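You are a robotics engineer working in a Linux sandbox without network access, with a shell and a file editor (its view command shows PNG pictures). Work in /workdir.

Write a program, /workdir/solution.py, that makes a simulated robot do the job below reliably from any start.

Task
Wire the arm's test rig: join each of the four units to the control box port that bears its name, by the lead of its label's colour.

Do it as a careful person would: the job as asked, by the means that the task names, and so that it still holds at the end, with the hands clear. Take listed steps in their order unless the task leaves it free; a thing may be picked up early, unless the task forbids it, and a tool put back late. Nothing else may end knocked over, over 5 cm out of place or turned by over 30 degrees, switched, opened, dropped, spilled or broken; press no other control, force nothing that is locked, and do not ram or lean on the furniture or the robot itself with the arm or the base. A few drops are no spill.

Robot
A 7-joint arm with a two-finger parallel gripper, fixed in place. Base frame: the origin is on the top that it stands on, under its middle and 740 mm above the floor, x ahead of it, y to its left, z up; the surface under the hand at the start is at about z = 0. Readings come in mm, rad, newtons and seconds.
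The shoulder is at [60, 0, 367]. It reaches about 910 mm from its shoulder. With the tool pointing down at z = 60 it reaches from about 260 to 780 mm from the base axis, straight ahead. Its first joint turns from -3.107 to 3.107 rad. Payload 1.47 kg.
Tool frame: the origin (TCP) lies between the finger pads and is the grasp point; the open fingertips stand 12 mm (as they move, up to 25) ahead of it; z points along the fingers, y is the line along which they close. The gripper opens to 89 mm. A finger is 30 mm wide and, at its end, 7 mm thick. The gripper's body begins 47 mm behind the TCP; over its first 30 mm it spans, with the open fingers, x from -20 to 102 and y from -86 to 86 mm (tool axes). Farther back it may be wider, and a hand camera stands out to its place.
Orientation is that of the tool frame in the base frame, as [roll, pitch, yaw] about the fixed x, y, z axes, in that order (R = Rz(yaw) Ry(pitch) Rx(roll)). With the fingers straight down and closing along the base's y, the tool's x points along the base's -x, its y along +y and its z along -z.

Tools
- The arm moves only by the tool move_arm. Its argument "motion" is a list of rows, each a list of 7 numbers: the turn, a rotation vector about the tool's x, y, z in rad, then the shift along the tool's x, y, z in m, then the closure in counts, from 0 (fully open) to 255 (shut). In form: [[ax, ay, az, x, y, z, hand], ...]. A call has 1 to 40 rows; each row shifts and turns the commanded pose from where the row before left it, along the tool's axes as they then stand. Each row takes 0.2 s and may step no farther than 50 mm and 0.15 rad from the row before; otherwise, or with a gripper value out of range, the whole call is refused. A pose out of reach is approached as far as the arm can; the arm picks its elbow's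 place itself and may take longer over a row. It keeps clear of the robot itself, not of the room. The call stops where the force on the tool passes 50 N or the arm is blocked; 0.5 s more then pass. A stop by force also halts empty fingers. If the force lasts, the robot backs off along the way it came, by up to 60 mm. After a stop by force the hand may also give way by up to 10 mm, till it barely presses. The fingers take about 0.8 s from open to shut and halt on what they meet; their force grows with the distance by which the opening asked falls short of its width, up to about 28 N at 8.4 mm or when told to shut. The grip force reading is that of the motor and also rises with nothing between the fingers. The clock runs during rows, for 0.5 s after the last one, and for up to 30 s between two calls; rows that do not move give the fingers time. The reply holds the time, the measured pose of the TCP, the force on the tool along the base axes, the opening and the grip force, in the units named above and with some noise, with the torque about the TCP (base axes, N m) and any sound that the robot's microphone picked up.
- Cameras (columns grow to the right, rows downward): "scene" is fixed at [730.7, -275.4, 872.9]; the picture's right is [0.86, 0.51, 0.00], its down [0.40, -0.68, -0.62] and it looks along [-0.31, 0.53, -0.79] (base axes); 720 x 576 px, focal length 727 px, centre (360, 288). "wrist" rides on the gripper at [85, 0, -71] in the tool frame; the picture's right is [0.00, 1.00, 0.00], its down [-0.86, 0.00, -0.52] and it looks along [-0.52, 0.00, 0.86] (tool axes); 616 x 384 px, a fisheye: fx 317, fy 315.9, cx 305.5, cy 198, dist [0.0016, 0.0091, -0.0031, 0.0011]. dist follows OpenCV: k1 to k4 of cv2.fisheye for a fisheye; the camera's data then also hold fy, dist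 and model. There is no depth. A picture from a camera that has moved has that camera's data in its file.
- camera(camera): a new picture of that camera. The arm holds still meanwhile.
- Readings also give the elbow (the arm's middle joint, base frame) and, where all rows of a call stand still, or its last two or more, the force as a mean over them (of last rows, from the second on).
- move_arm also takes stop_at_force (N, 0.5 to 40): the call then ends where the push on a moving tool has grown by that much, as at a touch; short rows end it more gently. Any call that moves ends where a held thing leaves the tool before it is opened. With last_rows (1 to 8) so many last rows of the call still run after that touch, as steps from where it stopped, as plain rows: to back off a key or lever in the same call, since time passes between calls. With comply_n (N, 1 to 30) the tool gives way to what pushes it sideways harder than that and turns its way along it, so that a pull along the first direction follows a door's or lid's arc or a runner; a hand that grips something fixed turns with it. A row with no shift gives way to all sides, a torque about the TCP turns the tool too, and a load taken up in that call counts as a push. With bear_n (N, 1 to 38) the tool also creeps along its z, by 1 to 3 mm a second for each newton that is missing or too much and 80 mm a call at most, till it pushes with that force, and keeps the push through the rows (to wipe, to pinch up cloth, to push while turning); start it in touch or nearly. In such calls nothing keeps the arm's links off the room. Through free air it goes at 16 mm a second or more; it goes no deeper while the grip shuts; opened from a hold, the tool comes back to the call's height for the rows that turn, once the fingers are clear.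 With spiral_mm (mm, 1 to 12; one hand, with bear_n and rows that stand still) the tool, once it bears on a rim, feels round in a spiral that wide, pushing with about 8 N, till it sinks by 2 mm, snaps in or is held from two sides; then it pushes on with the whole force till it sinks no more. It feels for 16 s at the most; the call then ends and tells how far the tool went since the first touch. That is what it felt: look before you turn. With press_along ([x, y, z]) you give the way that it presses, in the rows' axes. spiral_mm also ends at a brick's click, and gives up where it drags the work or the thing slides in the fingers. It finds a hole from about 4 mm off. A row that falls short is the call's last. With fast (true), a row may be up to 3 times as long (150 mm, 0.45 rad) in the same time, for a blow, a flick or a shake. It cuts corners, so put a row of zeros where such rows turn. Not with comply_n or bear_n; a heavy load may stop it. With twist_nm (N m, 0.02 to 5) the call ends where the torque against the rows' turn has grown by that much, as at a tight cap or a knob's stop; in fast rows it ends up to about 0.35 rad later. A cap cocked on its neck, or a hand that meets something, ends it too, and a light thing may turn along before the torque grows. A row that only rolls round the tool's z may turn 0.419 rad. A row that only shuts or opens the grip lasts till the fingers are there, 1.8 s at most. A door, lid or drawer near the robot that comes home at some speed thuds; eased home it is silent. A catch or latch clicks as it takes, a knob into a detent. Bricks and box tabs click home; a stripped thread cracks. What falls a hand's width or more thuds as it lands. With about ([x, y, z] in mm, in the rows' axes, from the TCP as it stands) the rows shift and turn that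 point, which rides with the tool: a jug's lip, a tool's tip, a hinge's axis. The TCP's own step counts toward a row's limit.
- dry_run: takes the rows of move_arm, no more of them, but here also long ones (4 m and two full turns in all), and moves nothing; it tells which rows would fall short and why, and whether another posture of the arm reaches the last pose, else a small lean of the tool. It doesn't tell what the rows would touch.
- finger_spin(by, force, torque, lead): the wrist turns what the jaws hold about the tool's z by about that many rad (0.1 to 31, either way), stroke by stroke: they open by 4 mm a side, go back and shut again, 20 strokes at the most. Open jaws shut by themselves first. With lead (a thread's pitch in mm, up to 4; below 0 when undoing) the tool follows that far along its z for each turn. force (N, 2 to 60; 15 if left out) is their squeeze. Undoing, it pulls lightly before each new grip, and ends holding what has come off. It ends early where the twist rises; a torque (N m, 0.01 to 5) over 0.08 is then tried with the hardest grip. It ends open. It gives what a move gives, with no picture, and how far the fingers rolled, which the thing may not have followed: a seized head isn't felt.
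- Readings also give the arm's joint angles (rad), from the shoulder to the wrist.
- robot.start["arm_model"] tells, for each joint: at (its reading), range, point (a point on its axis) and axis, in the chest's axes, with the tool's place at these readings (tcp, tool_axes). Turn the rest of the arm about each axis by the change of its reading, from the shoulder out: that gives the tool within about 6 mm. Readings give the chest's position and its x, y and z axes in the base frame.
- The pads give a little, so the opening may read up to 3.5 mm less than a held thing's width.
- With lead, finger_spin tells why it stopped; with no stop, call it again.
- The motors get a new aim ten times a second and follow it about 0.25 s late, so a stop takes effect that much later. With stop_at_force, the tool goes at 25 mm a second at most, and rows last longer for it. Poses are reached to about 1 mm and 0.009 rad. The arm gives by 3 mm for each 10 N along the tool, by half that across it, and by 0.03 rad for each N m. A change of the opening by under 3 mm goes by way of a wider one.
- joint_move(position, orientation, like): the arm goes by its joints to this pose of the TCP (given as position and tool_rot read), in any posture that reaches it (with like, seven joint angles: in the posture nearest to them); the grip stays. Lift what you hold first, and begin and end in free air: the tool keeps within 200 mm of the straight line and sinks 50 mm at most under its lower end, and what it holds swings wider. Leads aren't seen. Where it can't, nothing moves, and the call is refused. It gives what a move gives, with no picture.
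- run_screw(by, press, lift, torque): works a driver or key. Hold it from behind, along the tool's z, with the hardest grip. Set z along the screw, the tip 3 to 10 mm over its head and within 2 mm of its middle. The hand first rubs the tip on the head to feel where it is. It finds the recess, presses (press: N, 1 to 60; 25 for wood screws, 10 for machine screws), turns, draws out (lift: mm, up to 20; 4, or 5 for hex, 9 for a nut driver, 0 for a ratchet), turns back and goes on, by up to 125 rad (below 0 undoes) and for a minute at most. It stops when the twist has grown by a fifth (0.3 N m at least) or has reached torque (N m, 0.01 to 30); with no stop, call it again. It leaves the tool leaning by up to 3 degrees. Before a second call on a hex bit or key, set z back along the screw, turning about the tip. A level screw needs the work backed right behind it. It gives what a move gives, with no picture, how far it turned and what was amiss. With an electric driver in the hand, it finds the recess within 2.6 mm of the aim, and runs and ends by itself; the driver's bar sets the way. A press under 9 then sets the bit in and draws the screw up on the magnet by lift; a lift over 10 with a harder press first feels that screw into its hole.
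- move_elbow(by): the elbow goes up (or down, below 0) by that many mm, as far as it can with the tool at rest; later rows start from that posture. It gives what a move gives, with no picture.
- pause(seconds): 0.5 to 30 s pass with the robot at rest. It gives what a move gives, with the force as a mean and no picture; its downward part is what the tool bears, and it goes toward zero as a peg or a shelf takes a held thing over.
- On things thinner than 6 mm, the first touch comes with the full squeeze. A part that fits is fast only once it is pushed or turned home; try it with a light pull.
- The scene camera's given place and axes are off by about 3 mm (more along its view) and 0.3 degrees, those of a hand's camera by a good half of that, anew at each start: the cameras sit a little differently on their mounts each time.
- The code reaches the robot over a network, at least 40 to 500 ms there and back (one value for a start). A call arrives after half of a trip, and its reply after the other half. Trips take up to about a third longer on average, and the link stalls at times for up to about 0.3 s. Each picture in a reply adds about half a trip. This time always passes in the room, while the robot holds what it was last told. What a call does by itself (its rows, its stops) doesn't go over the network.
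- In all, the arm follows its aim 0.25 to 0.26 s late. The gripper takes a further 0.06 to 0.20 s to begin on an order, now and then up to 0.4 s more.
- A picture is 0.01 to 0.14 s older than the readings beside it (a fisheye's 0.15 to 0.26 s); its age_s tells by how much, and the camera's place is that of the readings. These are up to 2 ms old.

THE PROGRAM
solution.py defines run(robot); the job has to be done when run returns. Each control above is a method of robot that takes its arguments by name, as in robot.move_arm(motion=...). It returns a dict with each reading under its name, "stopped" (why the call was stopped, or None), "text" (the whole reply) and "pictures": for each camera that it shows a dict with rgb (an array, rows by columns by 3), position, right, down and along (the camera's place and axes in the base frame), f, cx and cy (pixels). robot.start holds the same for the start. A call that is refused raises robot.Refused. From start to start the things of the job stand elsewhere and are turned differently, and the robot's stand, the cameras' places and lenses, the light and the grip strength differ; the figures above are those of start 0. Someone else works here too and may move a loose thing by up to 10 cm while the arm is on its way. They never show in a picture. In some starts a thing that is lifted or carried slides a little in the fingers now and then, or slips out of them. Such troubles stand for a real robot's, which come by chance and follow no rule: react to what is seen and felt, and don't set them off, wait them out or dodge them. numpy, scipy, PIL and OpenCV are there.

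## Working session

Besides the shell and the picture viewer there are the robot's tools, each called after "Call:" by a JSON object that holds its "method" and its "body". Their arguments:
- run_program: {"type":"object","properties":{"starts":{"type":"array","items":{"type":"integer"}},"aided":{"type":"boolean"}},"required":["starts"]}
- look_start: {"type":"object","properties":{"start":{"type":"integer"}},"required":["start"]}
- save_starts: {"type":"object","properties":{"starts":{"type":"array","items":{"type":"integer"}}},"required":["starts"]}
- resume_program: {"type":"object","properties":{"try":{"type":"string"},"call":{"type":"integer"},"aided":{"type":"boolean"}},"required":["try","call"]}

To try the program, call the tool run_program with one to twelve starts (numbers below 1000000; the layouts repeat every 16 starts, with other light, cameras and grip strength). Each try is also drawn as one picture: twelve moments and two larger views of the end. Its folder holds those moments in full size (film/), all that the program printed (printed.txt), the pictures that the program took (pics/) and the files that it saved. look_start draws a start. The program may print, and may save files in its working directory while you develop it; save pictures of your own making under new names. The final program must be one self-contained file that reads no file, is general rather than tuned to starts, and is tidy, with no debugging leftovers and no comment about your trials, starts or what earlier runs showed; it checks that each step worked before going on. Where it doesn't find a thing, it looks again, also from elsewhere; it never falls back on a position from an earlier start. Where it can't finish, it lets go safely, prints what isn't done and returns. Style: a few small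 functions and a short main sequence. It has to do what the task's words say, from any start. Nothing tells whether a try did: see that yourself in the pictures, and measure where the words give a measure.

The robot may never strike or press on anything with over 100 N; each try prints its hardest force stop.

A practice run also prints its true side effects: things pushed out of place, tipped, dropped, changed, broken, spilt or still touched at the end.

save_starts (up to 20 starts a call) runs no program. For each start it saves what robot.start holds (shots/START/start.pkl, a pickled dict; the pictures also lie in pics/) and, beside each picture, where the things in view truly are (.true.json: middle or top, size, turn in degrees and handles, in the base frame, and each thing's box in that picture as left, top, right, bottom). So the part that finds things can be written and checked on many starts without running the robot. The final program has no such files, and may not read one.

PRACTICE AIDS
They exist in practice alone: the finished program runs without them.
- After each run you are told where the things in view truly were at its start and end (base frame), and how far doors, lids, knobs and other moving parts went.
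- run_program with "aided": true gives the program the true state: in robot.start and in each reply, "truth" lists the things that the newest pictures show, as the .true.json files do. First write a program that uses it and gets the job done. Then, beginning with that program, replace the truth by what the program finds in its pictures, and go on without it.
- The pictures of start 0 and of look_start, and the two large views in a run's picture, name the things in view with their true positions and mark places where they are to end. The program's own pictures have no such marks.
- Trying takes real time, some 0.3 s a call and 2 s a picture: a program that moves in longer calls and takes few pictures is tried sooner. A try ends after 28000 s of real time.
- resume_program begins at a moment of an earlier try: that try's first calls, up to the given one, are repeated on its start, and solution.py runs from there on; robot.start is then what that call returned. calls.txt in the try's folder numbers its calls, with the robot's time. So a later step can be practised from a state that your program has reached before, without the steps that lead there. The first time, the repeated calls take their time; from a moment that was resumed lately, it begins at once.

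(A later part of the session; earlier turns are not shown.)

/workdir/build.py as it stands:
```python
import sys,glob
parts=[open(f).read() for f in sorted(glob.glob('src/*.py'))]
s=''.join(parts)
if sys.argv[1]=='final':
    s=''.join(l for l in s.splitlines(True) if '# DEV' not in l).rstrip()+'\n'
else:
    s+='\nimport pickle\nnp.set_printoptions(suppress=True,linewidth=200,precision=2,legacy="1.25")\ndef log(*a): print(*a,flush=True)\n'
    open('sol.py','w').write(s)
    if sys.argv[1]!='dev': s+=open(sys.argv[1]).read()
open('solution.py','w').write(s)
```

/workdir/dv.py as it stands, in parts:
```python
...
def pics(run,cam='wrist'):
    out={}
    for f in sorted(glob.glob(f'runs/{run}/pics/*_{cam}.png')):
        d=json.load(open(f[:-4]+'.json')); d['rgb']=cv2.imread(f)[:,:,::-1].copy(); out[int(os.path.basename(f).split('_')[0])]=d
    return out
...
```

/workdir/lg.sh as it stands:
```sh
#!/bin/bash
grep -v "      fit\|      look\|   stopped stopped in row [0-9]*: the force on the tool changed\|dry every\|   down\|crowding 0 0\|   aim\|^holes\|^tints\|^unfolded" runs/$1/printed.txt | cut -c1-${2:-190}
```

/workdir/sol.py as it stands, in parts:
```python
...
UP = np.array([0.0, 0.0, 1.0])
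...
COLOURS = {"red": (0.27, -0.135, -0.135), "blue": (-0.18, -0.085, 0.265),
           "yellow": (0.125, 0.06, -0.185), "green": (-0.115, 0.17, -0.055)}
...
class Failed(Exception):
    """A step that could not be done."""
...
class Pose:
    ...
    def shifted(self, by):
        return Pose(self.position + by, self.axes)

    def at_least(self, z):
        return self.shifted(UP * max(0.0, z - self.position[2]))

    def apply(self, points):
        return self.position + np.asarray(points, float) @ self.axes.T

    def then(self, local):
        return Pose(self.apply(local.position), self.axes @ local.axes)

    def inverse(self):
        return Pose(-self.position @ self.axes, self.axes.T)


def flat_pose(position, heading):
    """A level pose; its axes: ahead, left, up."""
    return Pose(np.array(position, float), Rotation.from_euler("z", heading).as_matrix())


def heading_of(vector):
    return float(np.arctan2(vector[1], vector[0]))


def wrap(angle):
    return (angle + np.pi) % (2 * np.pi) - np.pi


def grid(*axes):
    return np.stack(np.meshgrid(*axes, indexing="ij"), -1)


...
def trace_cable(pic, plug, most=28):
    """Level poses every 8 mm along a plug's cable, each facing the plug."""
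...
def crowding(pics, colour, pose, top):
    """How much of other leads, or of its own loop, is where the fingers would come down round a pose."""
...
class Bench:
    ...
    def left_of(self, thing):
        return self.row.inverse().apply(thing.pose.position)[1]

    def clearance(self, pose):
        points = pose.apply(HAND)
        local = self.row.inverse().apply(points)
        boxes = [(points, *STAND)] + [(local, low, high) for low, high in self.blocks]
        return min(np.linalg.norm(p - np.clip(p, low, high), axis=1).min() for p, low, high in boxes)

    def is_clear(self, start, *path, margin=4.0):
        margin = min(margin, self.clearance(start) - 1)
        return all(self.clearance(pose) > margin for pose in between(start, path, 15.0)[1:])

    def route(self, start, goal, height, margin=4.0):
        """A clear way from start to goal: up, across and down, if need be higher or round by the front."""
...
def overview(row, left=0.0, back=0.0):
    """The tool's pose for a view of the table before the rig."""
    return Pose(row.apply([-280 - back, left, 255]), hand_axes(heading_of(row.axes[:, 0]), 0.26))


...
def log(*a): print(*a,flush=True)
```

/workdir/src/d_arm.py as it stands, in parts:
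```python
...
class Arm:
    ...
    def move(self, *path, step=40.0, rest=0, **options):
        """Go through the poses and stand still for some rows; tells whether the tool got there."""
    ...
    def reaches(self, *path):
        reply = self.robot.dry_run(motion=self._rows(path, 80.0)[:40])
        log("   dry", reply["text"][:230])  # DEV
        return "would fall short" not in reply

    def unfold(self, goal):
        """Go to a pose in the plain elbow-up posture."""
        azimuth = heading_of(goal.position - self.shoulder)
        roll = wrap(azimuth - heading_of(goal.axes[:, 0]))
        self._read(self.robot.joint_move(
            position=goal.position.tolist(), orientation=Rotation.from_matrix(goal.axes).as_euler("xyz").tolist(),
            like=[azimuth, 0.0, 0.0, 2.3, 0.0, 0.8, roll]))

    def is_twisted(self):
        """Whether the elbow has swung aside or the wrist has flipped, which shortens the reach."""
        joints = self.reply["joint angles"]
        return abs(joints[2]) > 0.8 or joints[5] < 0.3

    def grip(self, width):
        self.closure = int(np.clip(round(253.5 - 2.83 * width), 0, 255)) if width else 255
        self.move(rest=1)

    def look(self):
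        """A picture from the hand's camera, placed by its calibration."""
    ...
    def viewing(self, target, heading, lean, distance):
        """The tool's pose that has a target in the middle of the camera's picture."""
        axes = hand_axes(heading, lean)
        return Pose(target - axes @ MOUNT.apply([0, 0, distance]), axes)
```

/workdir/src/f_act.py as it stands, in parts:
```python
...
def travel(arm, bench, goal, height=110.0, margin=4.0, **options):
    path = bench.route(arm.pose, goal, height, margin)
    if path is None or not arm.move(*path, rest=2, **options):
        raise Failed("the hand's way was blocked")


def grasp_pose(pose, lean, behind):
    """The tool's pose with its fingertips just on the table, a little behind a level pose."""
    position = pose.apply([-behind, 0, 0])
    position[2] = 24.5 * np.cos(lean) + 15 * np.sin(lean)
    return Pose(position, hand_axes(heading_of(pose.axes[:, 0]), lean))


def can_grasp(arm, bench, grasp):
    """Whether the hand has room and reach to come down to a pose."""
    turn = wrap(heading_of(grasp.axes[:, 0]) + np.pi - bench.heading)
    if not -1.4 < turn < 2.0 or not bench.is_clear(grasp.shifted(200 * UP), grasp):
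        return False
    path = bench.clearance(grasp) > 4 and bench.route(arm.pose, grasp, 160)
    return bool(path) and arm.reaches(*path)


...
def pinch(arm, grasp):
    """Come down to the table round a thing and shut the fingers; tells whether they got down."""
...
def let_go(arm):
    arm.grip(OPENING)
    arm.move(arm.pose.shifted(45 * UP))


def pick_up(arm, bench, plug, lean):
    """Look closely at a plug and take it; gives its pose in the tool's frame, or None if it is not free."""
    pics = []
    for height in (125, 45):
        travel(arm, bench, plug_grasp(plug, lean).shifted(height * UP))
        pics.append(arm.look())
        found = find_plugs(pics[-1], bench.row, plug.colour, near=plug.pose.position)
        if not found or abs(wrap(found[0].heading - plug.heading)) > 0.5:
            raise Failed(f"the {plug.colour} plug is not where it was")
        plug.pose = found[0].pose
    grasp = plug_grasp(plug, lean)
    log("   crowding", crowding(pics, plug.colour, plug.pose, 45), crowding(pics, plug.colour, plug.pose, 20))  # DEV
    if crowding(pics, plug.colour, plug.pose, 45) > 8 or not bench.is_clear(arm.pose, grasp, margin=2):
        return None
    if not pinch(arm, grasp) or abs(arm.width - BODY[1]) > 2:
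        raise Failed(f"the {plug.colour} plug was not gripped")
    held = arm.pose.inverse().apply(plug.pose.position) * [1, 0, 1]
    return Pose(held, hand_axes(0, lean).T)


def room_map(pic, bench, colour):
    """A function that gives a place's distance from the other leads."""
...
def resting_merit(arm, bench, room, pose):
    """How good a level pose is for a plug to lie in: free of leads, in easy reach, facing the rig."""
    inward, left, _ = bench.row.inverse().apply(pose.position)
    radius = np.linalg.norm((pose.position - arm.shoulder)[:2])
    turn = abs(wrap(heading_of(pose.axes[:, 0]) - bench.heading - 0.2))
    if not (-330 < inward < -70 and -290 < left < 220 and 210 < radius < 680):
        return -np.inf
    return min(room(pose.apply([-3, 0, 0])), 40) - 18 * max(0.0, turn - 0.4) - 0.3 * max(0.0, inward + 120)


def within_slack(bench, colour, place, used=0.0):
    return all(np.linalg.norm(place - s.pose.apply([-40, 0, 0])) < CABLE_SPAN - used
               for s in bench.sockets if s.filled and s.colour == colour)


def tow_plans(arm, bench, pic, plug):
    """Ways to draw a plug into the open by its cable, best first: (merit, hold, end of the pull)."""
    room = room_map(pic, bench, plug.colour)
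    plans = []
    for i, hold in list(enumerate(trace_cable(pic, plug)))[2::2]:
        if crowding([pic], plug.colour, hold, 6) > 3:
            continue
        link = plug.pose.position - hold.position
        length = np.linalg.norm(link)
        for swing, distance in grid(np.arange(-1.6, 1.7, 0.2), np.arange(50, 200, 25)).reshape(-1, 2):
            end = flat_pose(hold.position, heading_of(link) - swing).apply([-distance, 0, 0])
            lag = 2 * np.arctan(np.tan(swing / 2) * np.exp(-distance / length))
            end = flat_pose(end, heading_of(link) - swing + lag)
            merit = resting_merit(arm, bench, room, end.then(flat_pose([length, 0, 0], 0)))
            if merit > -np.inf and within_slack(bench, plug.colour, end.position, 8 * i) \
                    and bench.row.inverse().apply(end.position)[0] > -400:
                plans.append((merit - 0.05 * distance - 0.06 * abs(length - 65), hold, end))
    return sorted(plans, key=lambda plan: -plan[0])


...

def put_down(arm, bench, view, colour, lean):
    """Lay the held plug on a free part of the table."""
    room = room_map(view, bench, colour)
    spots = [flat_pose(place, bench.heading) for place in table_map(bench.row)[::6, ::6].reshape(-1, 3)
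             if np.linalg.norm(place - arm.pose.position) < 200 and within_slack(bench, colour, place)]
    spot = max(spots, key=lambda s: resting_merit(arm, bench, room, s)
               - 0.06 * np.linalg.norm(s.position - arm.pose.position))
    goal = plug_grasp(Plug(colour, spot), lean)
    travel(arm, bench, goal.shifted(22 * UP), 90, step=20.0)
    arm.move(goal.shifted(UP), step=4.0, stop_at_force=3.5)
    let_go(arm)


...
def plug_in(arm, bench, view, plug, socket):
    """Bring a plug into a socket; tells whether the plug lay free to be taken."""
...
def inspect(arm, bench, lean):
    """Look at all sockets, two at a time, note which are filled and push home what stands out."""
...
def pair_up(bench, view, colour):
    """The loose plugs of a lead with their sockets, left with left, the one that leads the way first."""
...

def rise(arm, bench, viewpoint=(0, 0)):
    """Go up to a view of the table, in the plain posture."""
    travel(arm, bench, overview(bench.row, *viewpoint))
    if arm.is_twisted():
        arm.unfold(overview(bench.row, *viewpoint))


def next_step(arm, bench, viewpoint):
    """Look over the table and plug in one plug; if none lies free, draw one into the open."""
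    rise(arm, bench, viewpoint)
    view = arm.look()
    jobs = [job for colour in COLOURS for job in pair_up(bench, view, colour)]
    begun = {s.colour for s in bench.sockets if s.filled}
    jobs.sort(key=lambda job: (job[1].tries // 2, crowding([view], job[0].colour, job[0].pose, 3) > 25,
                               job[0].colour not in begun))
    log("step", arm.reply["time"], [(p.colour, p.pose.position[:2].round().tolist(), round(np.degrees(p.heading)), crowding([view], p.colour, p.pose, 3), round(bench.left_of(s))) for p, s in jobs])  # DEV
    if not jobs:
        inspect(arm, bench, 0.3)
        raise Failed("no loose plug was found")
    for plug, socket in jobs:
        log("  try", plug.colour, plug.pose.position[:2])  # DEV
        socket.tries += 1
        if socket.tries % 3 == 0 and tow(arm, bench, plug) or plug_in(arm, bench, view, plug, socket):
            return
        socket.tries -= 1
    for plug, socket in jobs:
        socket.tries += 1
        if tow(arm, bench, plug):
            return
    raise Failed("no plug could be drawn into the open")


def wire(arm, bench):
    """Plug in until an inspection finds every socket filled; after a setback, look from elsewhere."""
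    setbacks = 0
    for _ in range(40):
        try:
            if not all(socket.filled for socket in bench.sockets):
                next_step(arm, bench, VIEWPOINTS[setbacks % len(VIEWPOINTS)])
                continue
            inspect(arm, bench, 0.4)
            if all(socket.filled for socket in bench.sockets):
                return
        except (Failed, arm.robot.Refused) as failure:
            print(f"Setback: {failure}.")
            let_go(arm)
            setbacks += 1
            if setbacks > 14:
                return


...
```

View /workdir/v/a.png

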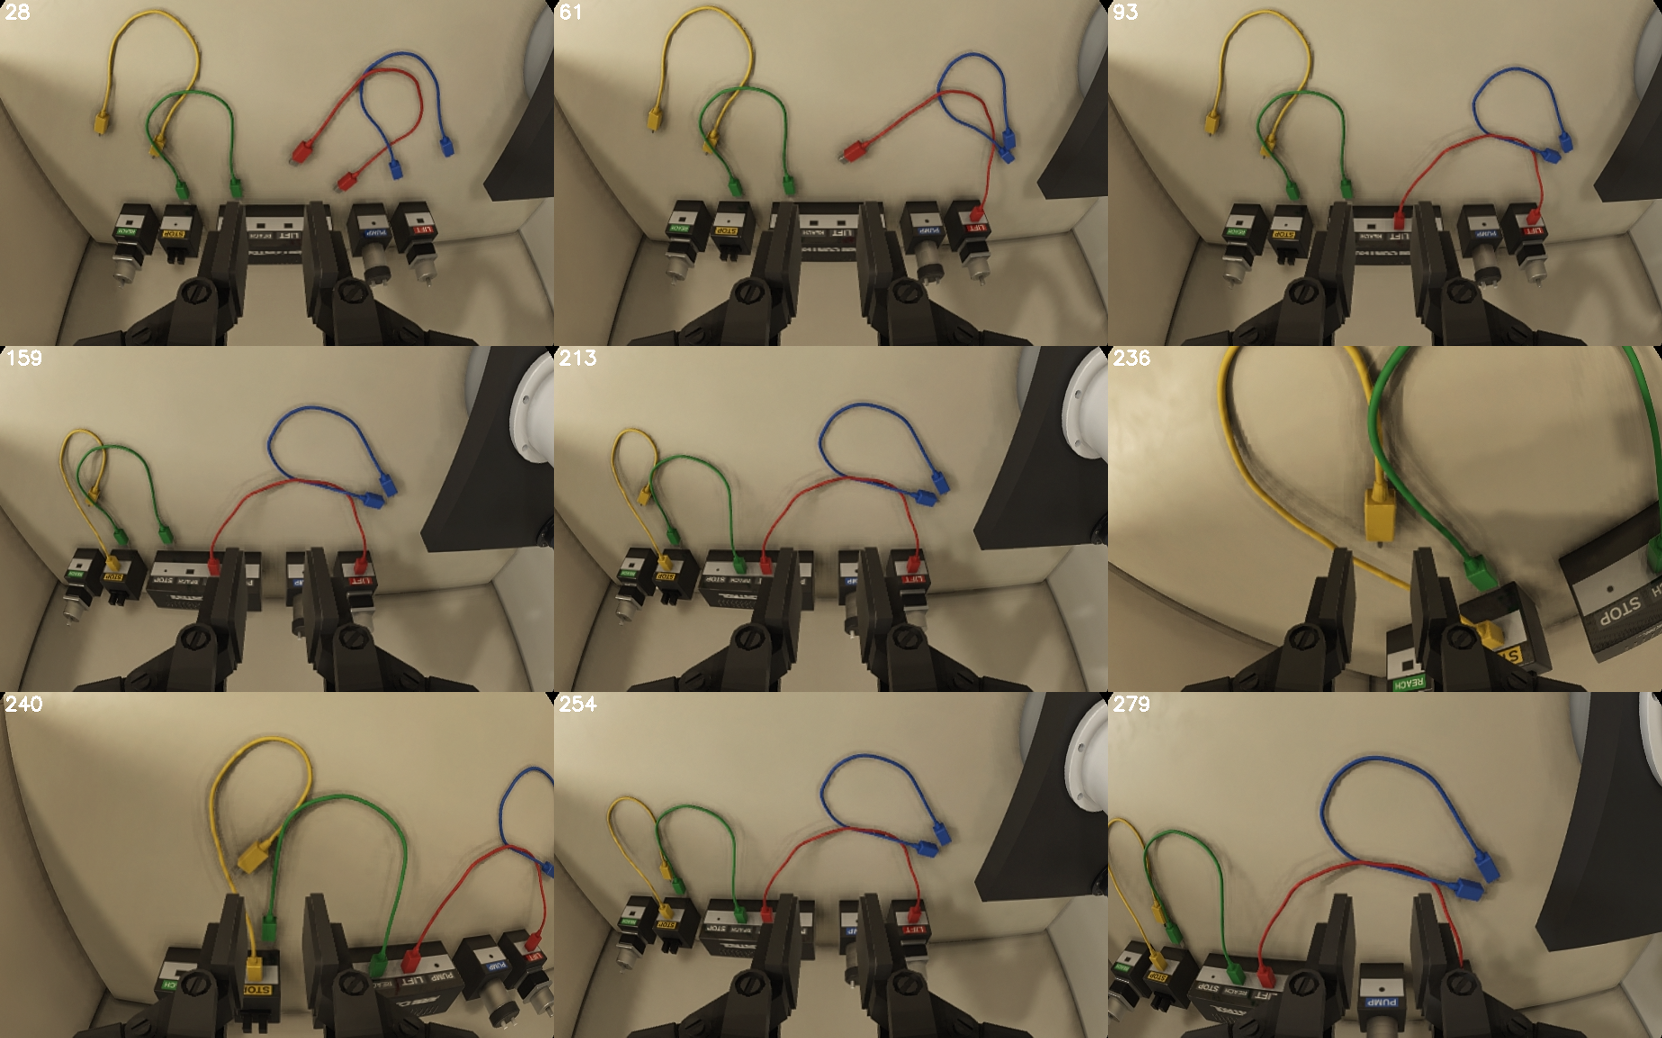

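```bash
cd /workdir && python3 - <<'E'
s=open('src/d_arm.py').read()
a=s.index('    def is_twisted'); b=s.index('    def grip(')
s=s[:a]+'''    def twist(self, pose):
        """How far the fingers' heading is turned left from straight outward; the last joint ends near 0."""
        return (heading_of(-pose.axes[:, 0]) - heading_of(pose.position - self.shoulder) + 1) % (2 * np.pi) - 1

'''+s[b:]
open('src/d_arm.py','w').write(s)

s=open('src/f_act.py').read()
s=s.replace('''    turn = wrap(heading_of(grasp.axes[:, 0]) + np.pi - bench.heading)
    if not -1.4 < turn < 2.0 or not bench.is_clear(grasp.shifted(200 * UP), grasp):
        return False
    path = bench.clearance(grasp) > 4 and bench.route(arm.pose, grasp, 160)
''','''    path = -0.15 < arm.twist(grasp) < 3.6 and bench.clearance(grasp) > 4 and bench.route(arm.pose, grasp, 160)
''')
s=s.replace('for height in (125, 45):','for height in (125, 50):')
s=s.replace('-290 < left < 220 and 210 < radius < 680','-280 < left < 195 and 235 < radius < 680')
a=s.index('def tow_plans'); b=s.index('def put_down')
s=s[:a]+'''def tow_plans(arm, bench, pics, plug):
    """Ways to draw a plug into the open by its cable, best first: (merit, hold, end of the pull)."""
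    room = room_map(pics[-1], bench, plug.colour)
    cable = max((trace_cable(pic, plug) for pic in pics[::-1]), key=len)
    plans = []
    for i, hold in list(enumerate(cable))[2::2]:
        if crowding(pics, plug.colour, hold, 45) > 8:
            continue
        link = plug.pose.position - hold.position
        length = np.linalg.norm(link)
        for swing, distance in grid(np.arange(-1.6, 1.7, 0.2), np.arange(50, 200, 25)).reshape(-1, 2):
            end = flat_pose(hold.position, heading_of(link) - swing).apply([-distance, 0, 0])
            lag = 2 * np.arctan(np.tan(swing / 2) * np.exp(-distance / length))
            end = flat_pose(end, heading_of(link) - swing + lag)
            merit = resting_merit(arm, bench, room, end.then(flat_pose([length, 0, 0], 0)))
            if merit > -np.inf and within_slack(bench, plug.colour, end.position, 8 * i) \\
                    and bench.row.inverse().apply(end.position)[0] > -400:
                plans.append((merit - 0.05 * distance - 0.06 * abs(length - 65), hold, end))
    log("   plans", len(cable), len(plans))  # DEV
    return sorted(plans, key=lambda plan: -plan[0])


def tow(arm, bench, view, plug):
    """Draw a plug that is covered, hemmed in or out of reach into the open by its cable."""
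    target = bench.row.inverse().apply(plug.pose.apply([-70, 0, 0]))
    target = bench.row.apply([min(target[0], -150), np.clip(target[1], -200, 170), 0])
    travel(arm, bench, arm.viewing(target, bench.heading, 0.0, 290))
    refused = []
    for merit, hold, end in tow_plans(arm, bench, [view, arm.look()], plug)[:600]:
        turn = flat_pose([0, 0, 0], 0 if 0.2 < arm.twist(grasp_pose(hold, 0.1, 0)) < 3.3 else np.pi)
        grasp, drop = (grasp_pose(pose.then(turn), 0.1, 0) for pose in (hold, end))
        path = [grasp.shifted(8 * UP), drop.shifted(8 * UP), drop.shifted(2 * UP)]
        if any(hold is h for h in refused) or not bench.is_clear(grasp, *path) \\
                or not max(0.2, arm.twist(grasp) - 2) < arm.twist(drop) < min(3.6, arm.twist(grasp) + 2):
            continue
        if not can_grasp(arm, bench, grasp) or not arm.reaches(grasp.at_least(160), *path):
            refused.append(hold)
            continue
        log("   tow", plug.colour, round(merit), hold.position, round(np.degrees(heading_of(hold.axes[:, 0]))), end.position, round(np.degrees(heading_of(end.axes[:, 0]))))  # DEV
        travel(arm, bench, grasp.shifted(50 * UP))
        if not pinch(arm, grasp) or not 0.5 < arm.width < 6:
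            raise Failed(f"the {plug.colour} cable was not gripped")
        arm.move(*path, step=10.0, stop_at_force=7)
        let_go(arm)
        return
    raise Failed(f"no way was found to draw the {plug.colour} plug into the open")


'''+s[b:]
a=s.index('def rise('); b=s.index('def wire(')
s=s[:a]+'''def rise(arm, bench, viewpoint=(0, 0)):
    """Go up to a view of the table, and undo any drift of the arm's posture."""
    goal = overview(bench.row, *viewpoint)
    arm.move(*bench.route(arm.pose, goal, 110) or [arm.pose.at_least(goal.position[2])])
    if arm.pose.position[2] < 150:
        raise Failed("the hand could not be raised")
    arm.unfold(goal)


def next_job(bench, view):
    """The next plug and its socket: lead by lead, wide loops first, and last what keeps failing."""
    def rank(colour):
        sockets = [socket for socket in bench.sockets if socket.colour == colour]
        return sum(socket.tries for socket in sockets) // 7, -np.ptp([bench.left_of(s) for s in sockets]) // 20

    for colour in sorted(COLOURS, key=rank):
        jobs = pair_up(bench, view, colour)
        if jobs:
            return min(jobs, key=lambda job: job[1].tries // 3)
    return None


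def next_step(arm, bench, viewpoint):
    """Look over the table and plug in the next plug, or draw it into the open if it is not free."""
    rise(arm, bench, viewpoint)
    view = arm.look()
    job = next_job(bench, view)
    if job is None:
        inspect(arm, bench, 0.3)
        raise Failed("no loose plug was found")
    plug, socket = job
    log("step", arm.reply["time"], plug.colour, plug.pose.position[:2], round(np.degrees(plug.heading)), round(bench.left_of(socket)), socket.tries)  # DEV
    socket.tries += 1
    if socket.tries % 5 == 0 or not plug_in(arm, bench, view, plug, socket):
        tow(arm, bench, view, plug)


'''+s[b:]
s=s.replace('for _ in range(40):','for _ in range(50):')
open('src/f_act.py','w').write(s)
E
python3 build.py dev; ./lg.sh 013_start1 170 | grep -v "held\|shut 1[56]" | head -60
```

```text
fit [ 2.98  2.2  -1.87 -0.7   0.32  0.9 ] rms 0.08 [450.5 335.3   0. ] 89.98 [[-0.0, -254.9], [-0.0, -165.0], [-0.0, -66.1], [0.0, -22.1], [0.1, 21.9], [-0.0, 65.9], [-0.
step 32.1 [('red', [335.0, 233.0], 102, 0, 255), ('red', [424.0, 248.0], 98, 0, 22), ('blue', [284.0, 166.0], 121, 0, 66), ('blue', [205.0, 122.0], 121, 0, 165), ('yellow
  try red [334.89 233.26]
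   pushed 17 0.5 snap [-0.53 -0.5   0.6 ] [-0.4, -1.8, -1.4] 15.9 68.6
      seat red 0.5 0.83
step 78.5 [('red', [416.0, 255.0], 47, 0, 22), ('blue', [284.0, 166.0], 122, 19, 66), ('blue', [205.0, 122.0], 122, 0, 165), ('yellow', [653.0, 241.0], 76, 0, -66), ('yel
  try red [415.96 254.9 ]
   pushed 17 -0.0 snap [ 0.01 -0.39  0.98] [0.3, -0.9, 0.3] 16.0 113.0
      seat red 0.5 0.81
step 122.5 [('blue', [283.0, 167.0], 121, 3, 66), ('blue', [205.0, 122.0], 121, 0, 165), ('yellow', [653.0, 241.0], 76, 0, -66), ('yellow', [740.0, 222.0], 76, 0, -165), 
  try blue [283.5  166.67]
   crowding 90 48
  try blue [205.18 122.22]
   SHORT [286.37 289.11  80.51] [285.6  288.45  64.19] [3.063, -0.405, -2.487, 2.676, -0.997, 0.017, 3.081]
Setback: the hand's way was blocked.
step 175.3 [('blue', [286.0, 168.0], 116, 1, 66), ('blue', [261.0, 152.0], 90, 0, 165), ('yellow', [652.0, 240.0], 77, 0, -66), ('yellow', [741.0, 222.0], 74, 0, -165), (
  try blue [286.4  168.16]
   crowding 285 58
  try blue [260.98 151.77]
   crowding 311 112
  try yellow [652.36 240.38]
   pushed 17 0.7 snap [-0.74 -0.34  0.07] [0.6, -0.1, -2.1] 15.9 229.7
      seat yellow 1.0 0.84
step 239.4 [('yellow', [735.0, 227.0], 35, 0, -165), ('blue', [286.0, 168.0], 116, 1, 66), ('blue', [261.0, 151.0], 90, 0, 165), ('green', [590.0, 241.0], 85, 0, -255), (
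  try yellow [734.69 227.31]
   pushed 17 -0.2 snap [ 0.24 -0.6  -0.16] [0.3, -1.0, -0.4] 16.0 276.9
      seat yellow 1.0 0.84
step 287.0 [('blue', [286.0, 168.0], 116, 1, 66), ('blue', [261.0, 151.0], 90, 0, 165), ('green', [590.0, 242.0], 85, 0, -255), ('green', [500.0, 242.0], 86, 29, -22)]
  try blue [286.35 167.69]
   crowding 325 57
  try blue [260.87 151.39]
   crowding 299 100
  try green [589.65 241.59]
   pushed 17 0.9 snap [-0.86 -1.13  0.49] [3.5, 0.1, -2.2] 16.1 337.6
      seat green 0.5 0.83
step 348.0 [('green', [502.0, 245.0], 111, 0, -22), ('blue', [286.0, 168.0], 116, 1, 66), ('blue', [261.0, 151.0], 89, 0, 165)]
  try green [501.52 245.34]
   pushed 17 0.9 snap [-0.94 -1.1   0.2 ] [-0.1, -0.4, 0.7] 16.2 377.6
      seat green 1.0 0.81
step 387.5 [('blue', [286.0, 168.0], 116, 3, 66), ('blue', [261.0, 151.0], 89, 0, 165)]
  try blue [286.36 168.06]
   crowding 290 57
  try blue [260.91 151.35]
   crowding 334 114
   tow blue 37 [256.85  87.56   4.5 ] 83 [302.23  66.57   4.5 ] 120
   shut 3.7 28.0 [0.4, 0.0, 0.0]
step 435.3 [('blue', [287.0, 168.0], 116, 2, 66), ('blue', [268.0, 120.0], 123, 0, 165)]
  try blue [286.67 167.63]
   crowding 102 50
  try blue [267.73 119.95]
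   pushed 17 0.4 snap [-0.37 -0.78 -0.04] [0.3, -0.6, -0.4] 16.0 473.1
      seat blue 0.5 0.86
step 482.3 [('blue', [318.0, 207.0], 85, 60, 66)]
  try blue [317.85 207.36]
   crowding 32 32
   tow blue 36 [302.19 145.9    4.5 ] 74 [341.82  82.23   4.5 ] 107
   shut 3.8 28.1 [0.0, -0.9, 0.0]
step 517.8 [('blue', [337.0, 172.0], 80, 42, 66)]
  try blue [336.51 172.39]
   tow blue 37 [321.66 110.33   4.5 ] 73 [356.17  74.14   4.5 ] 106
```

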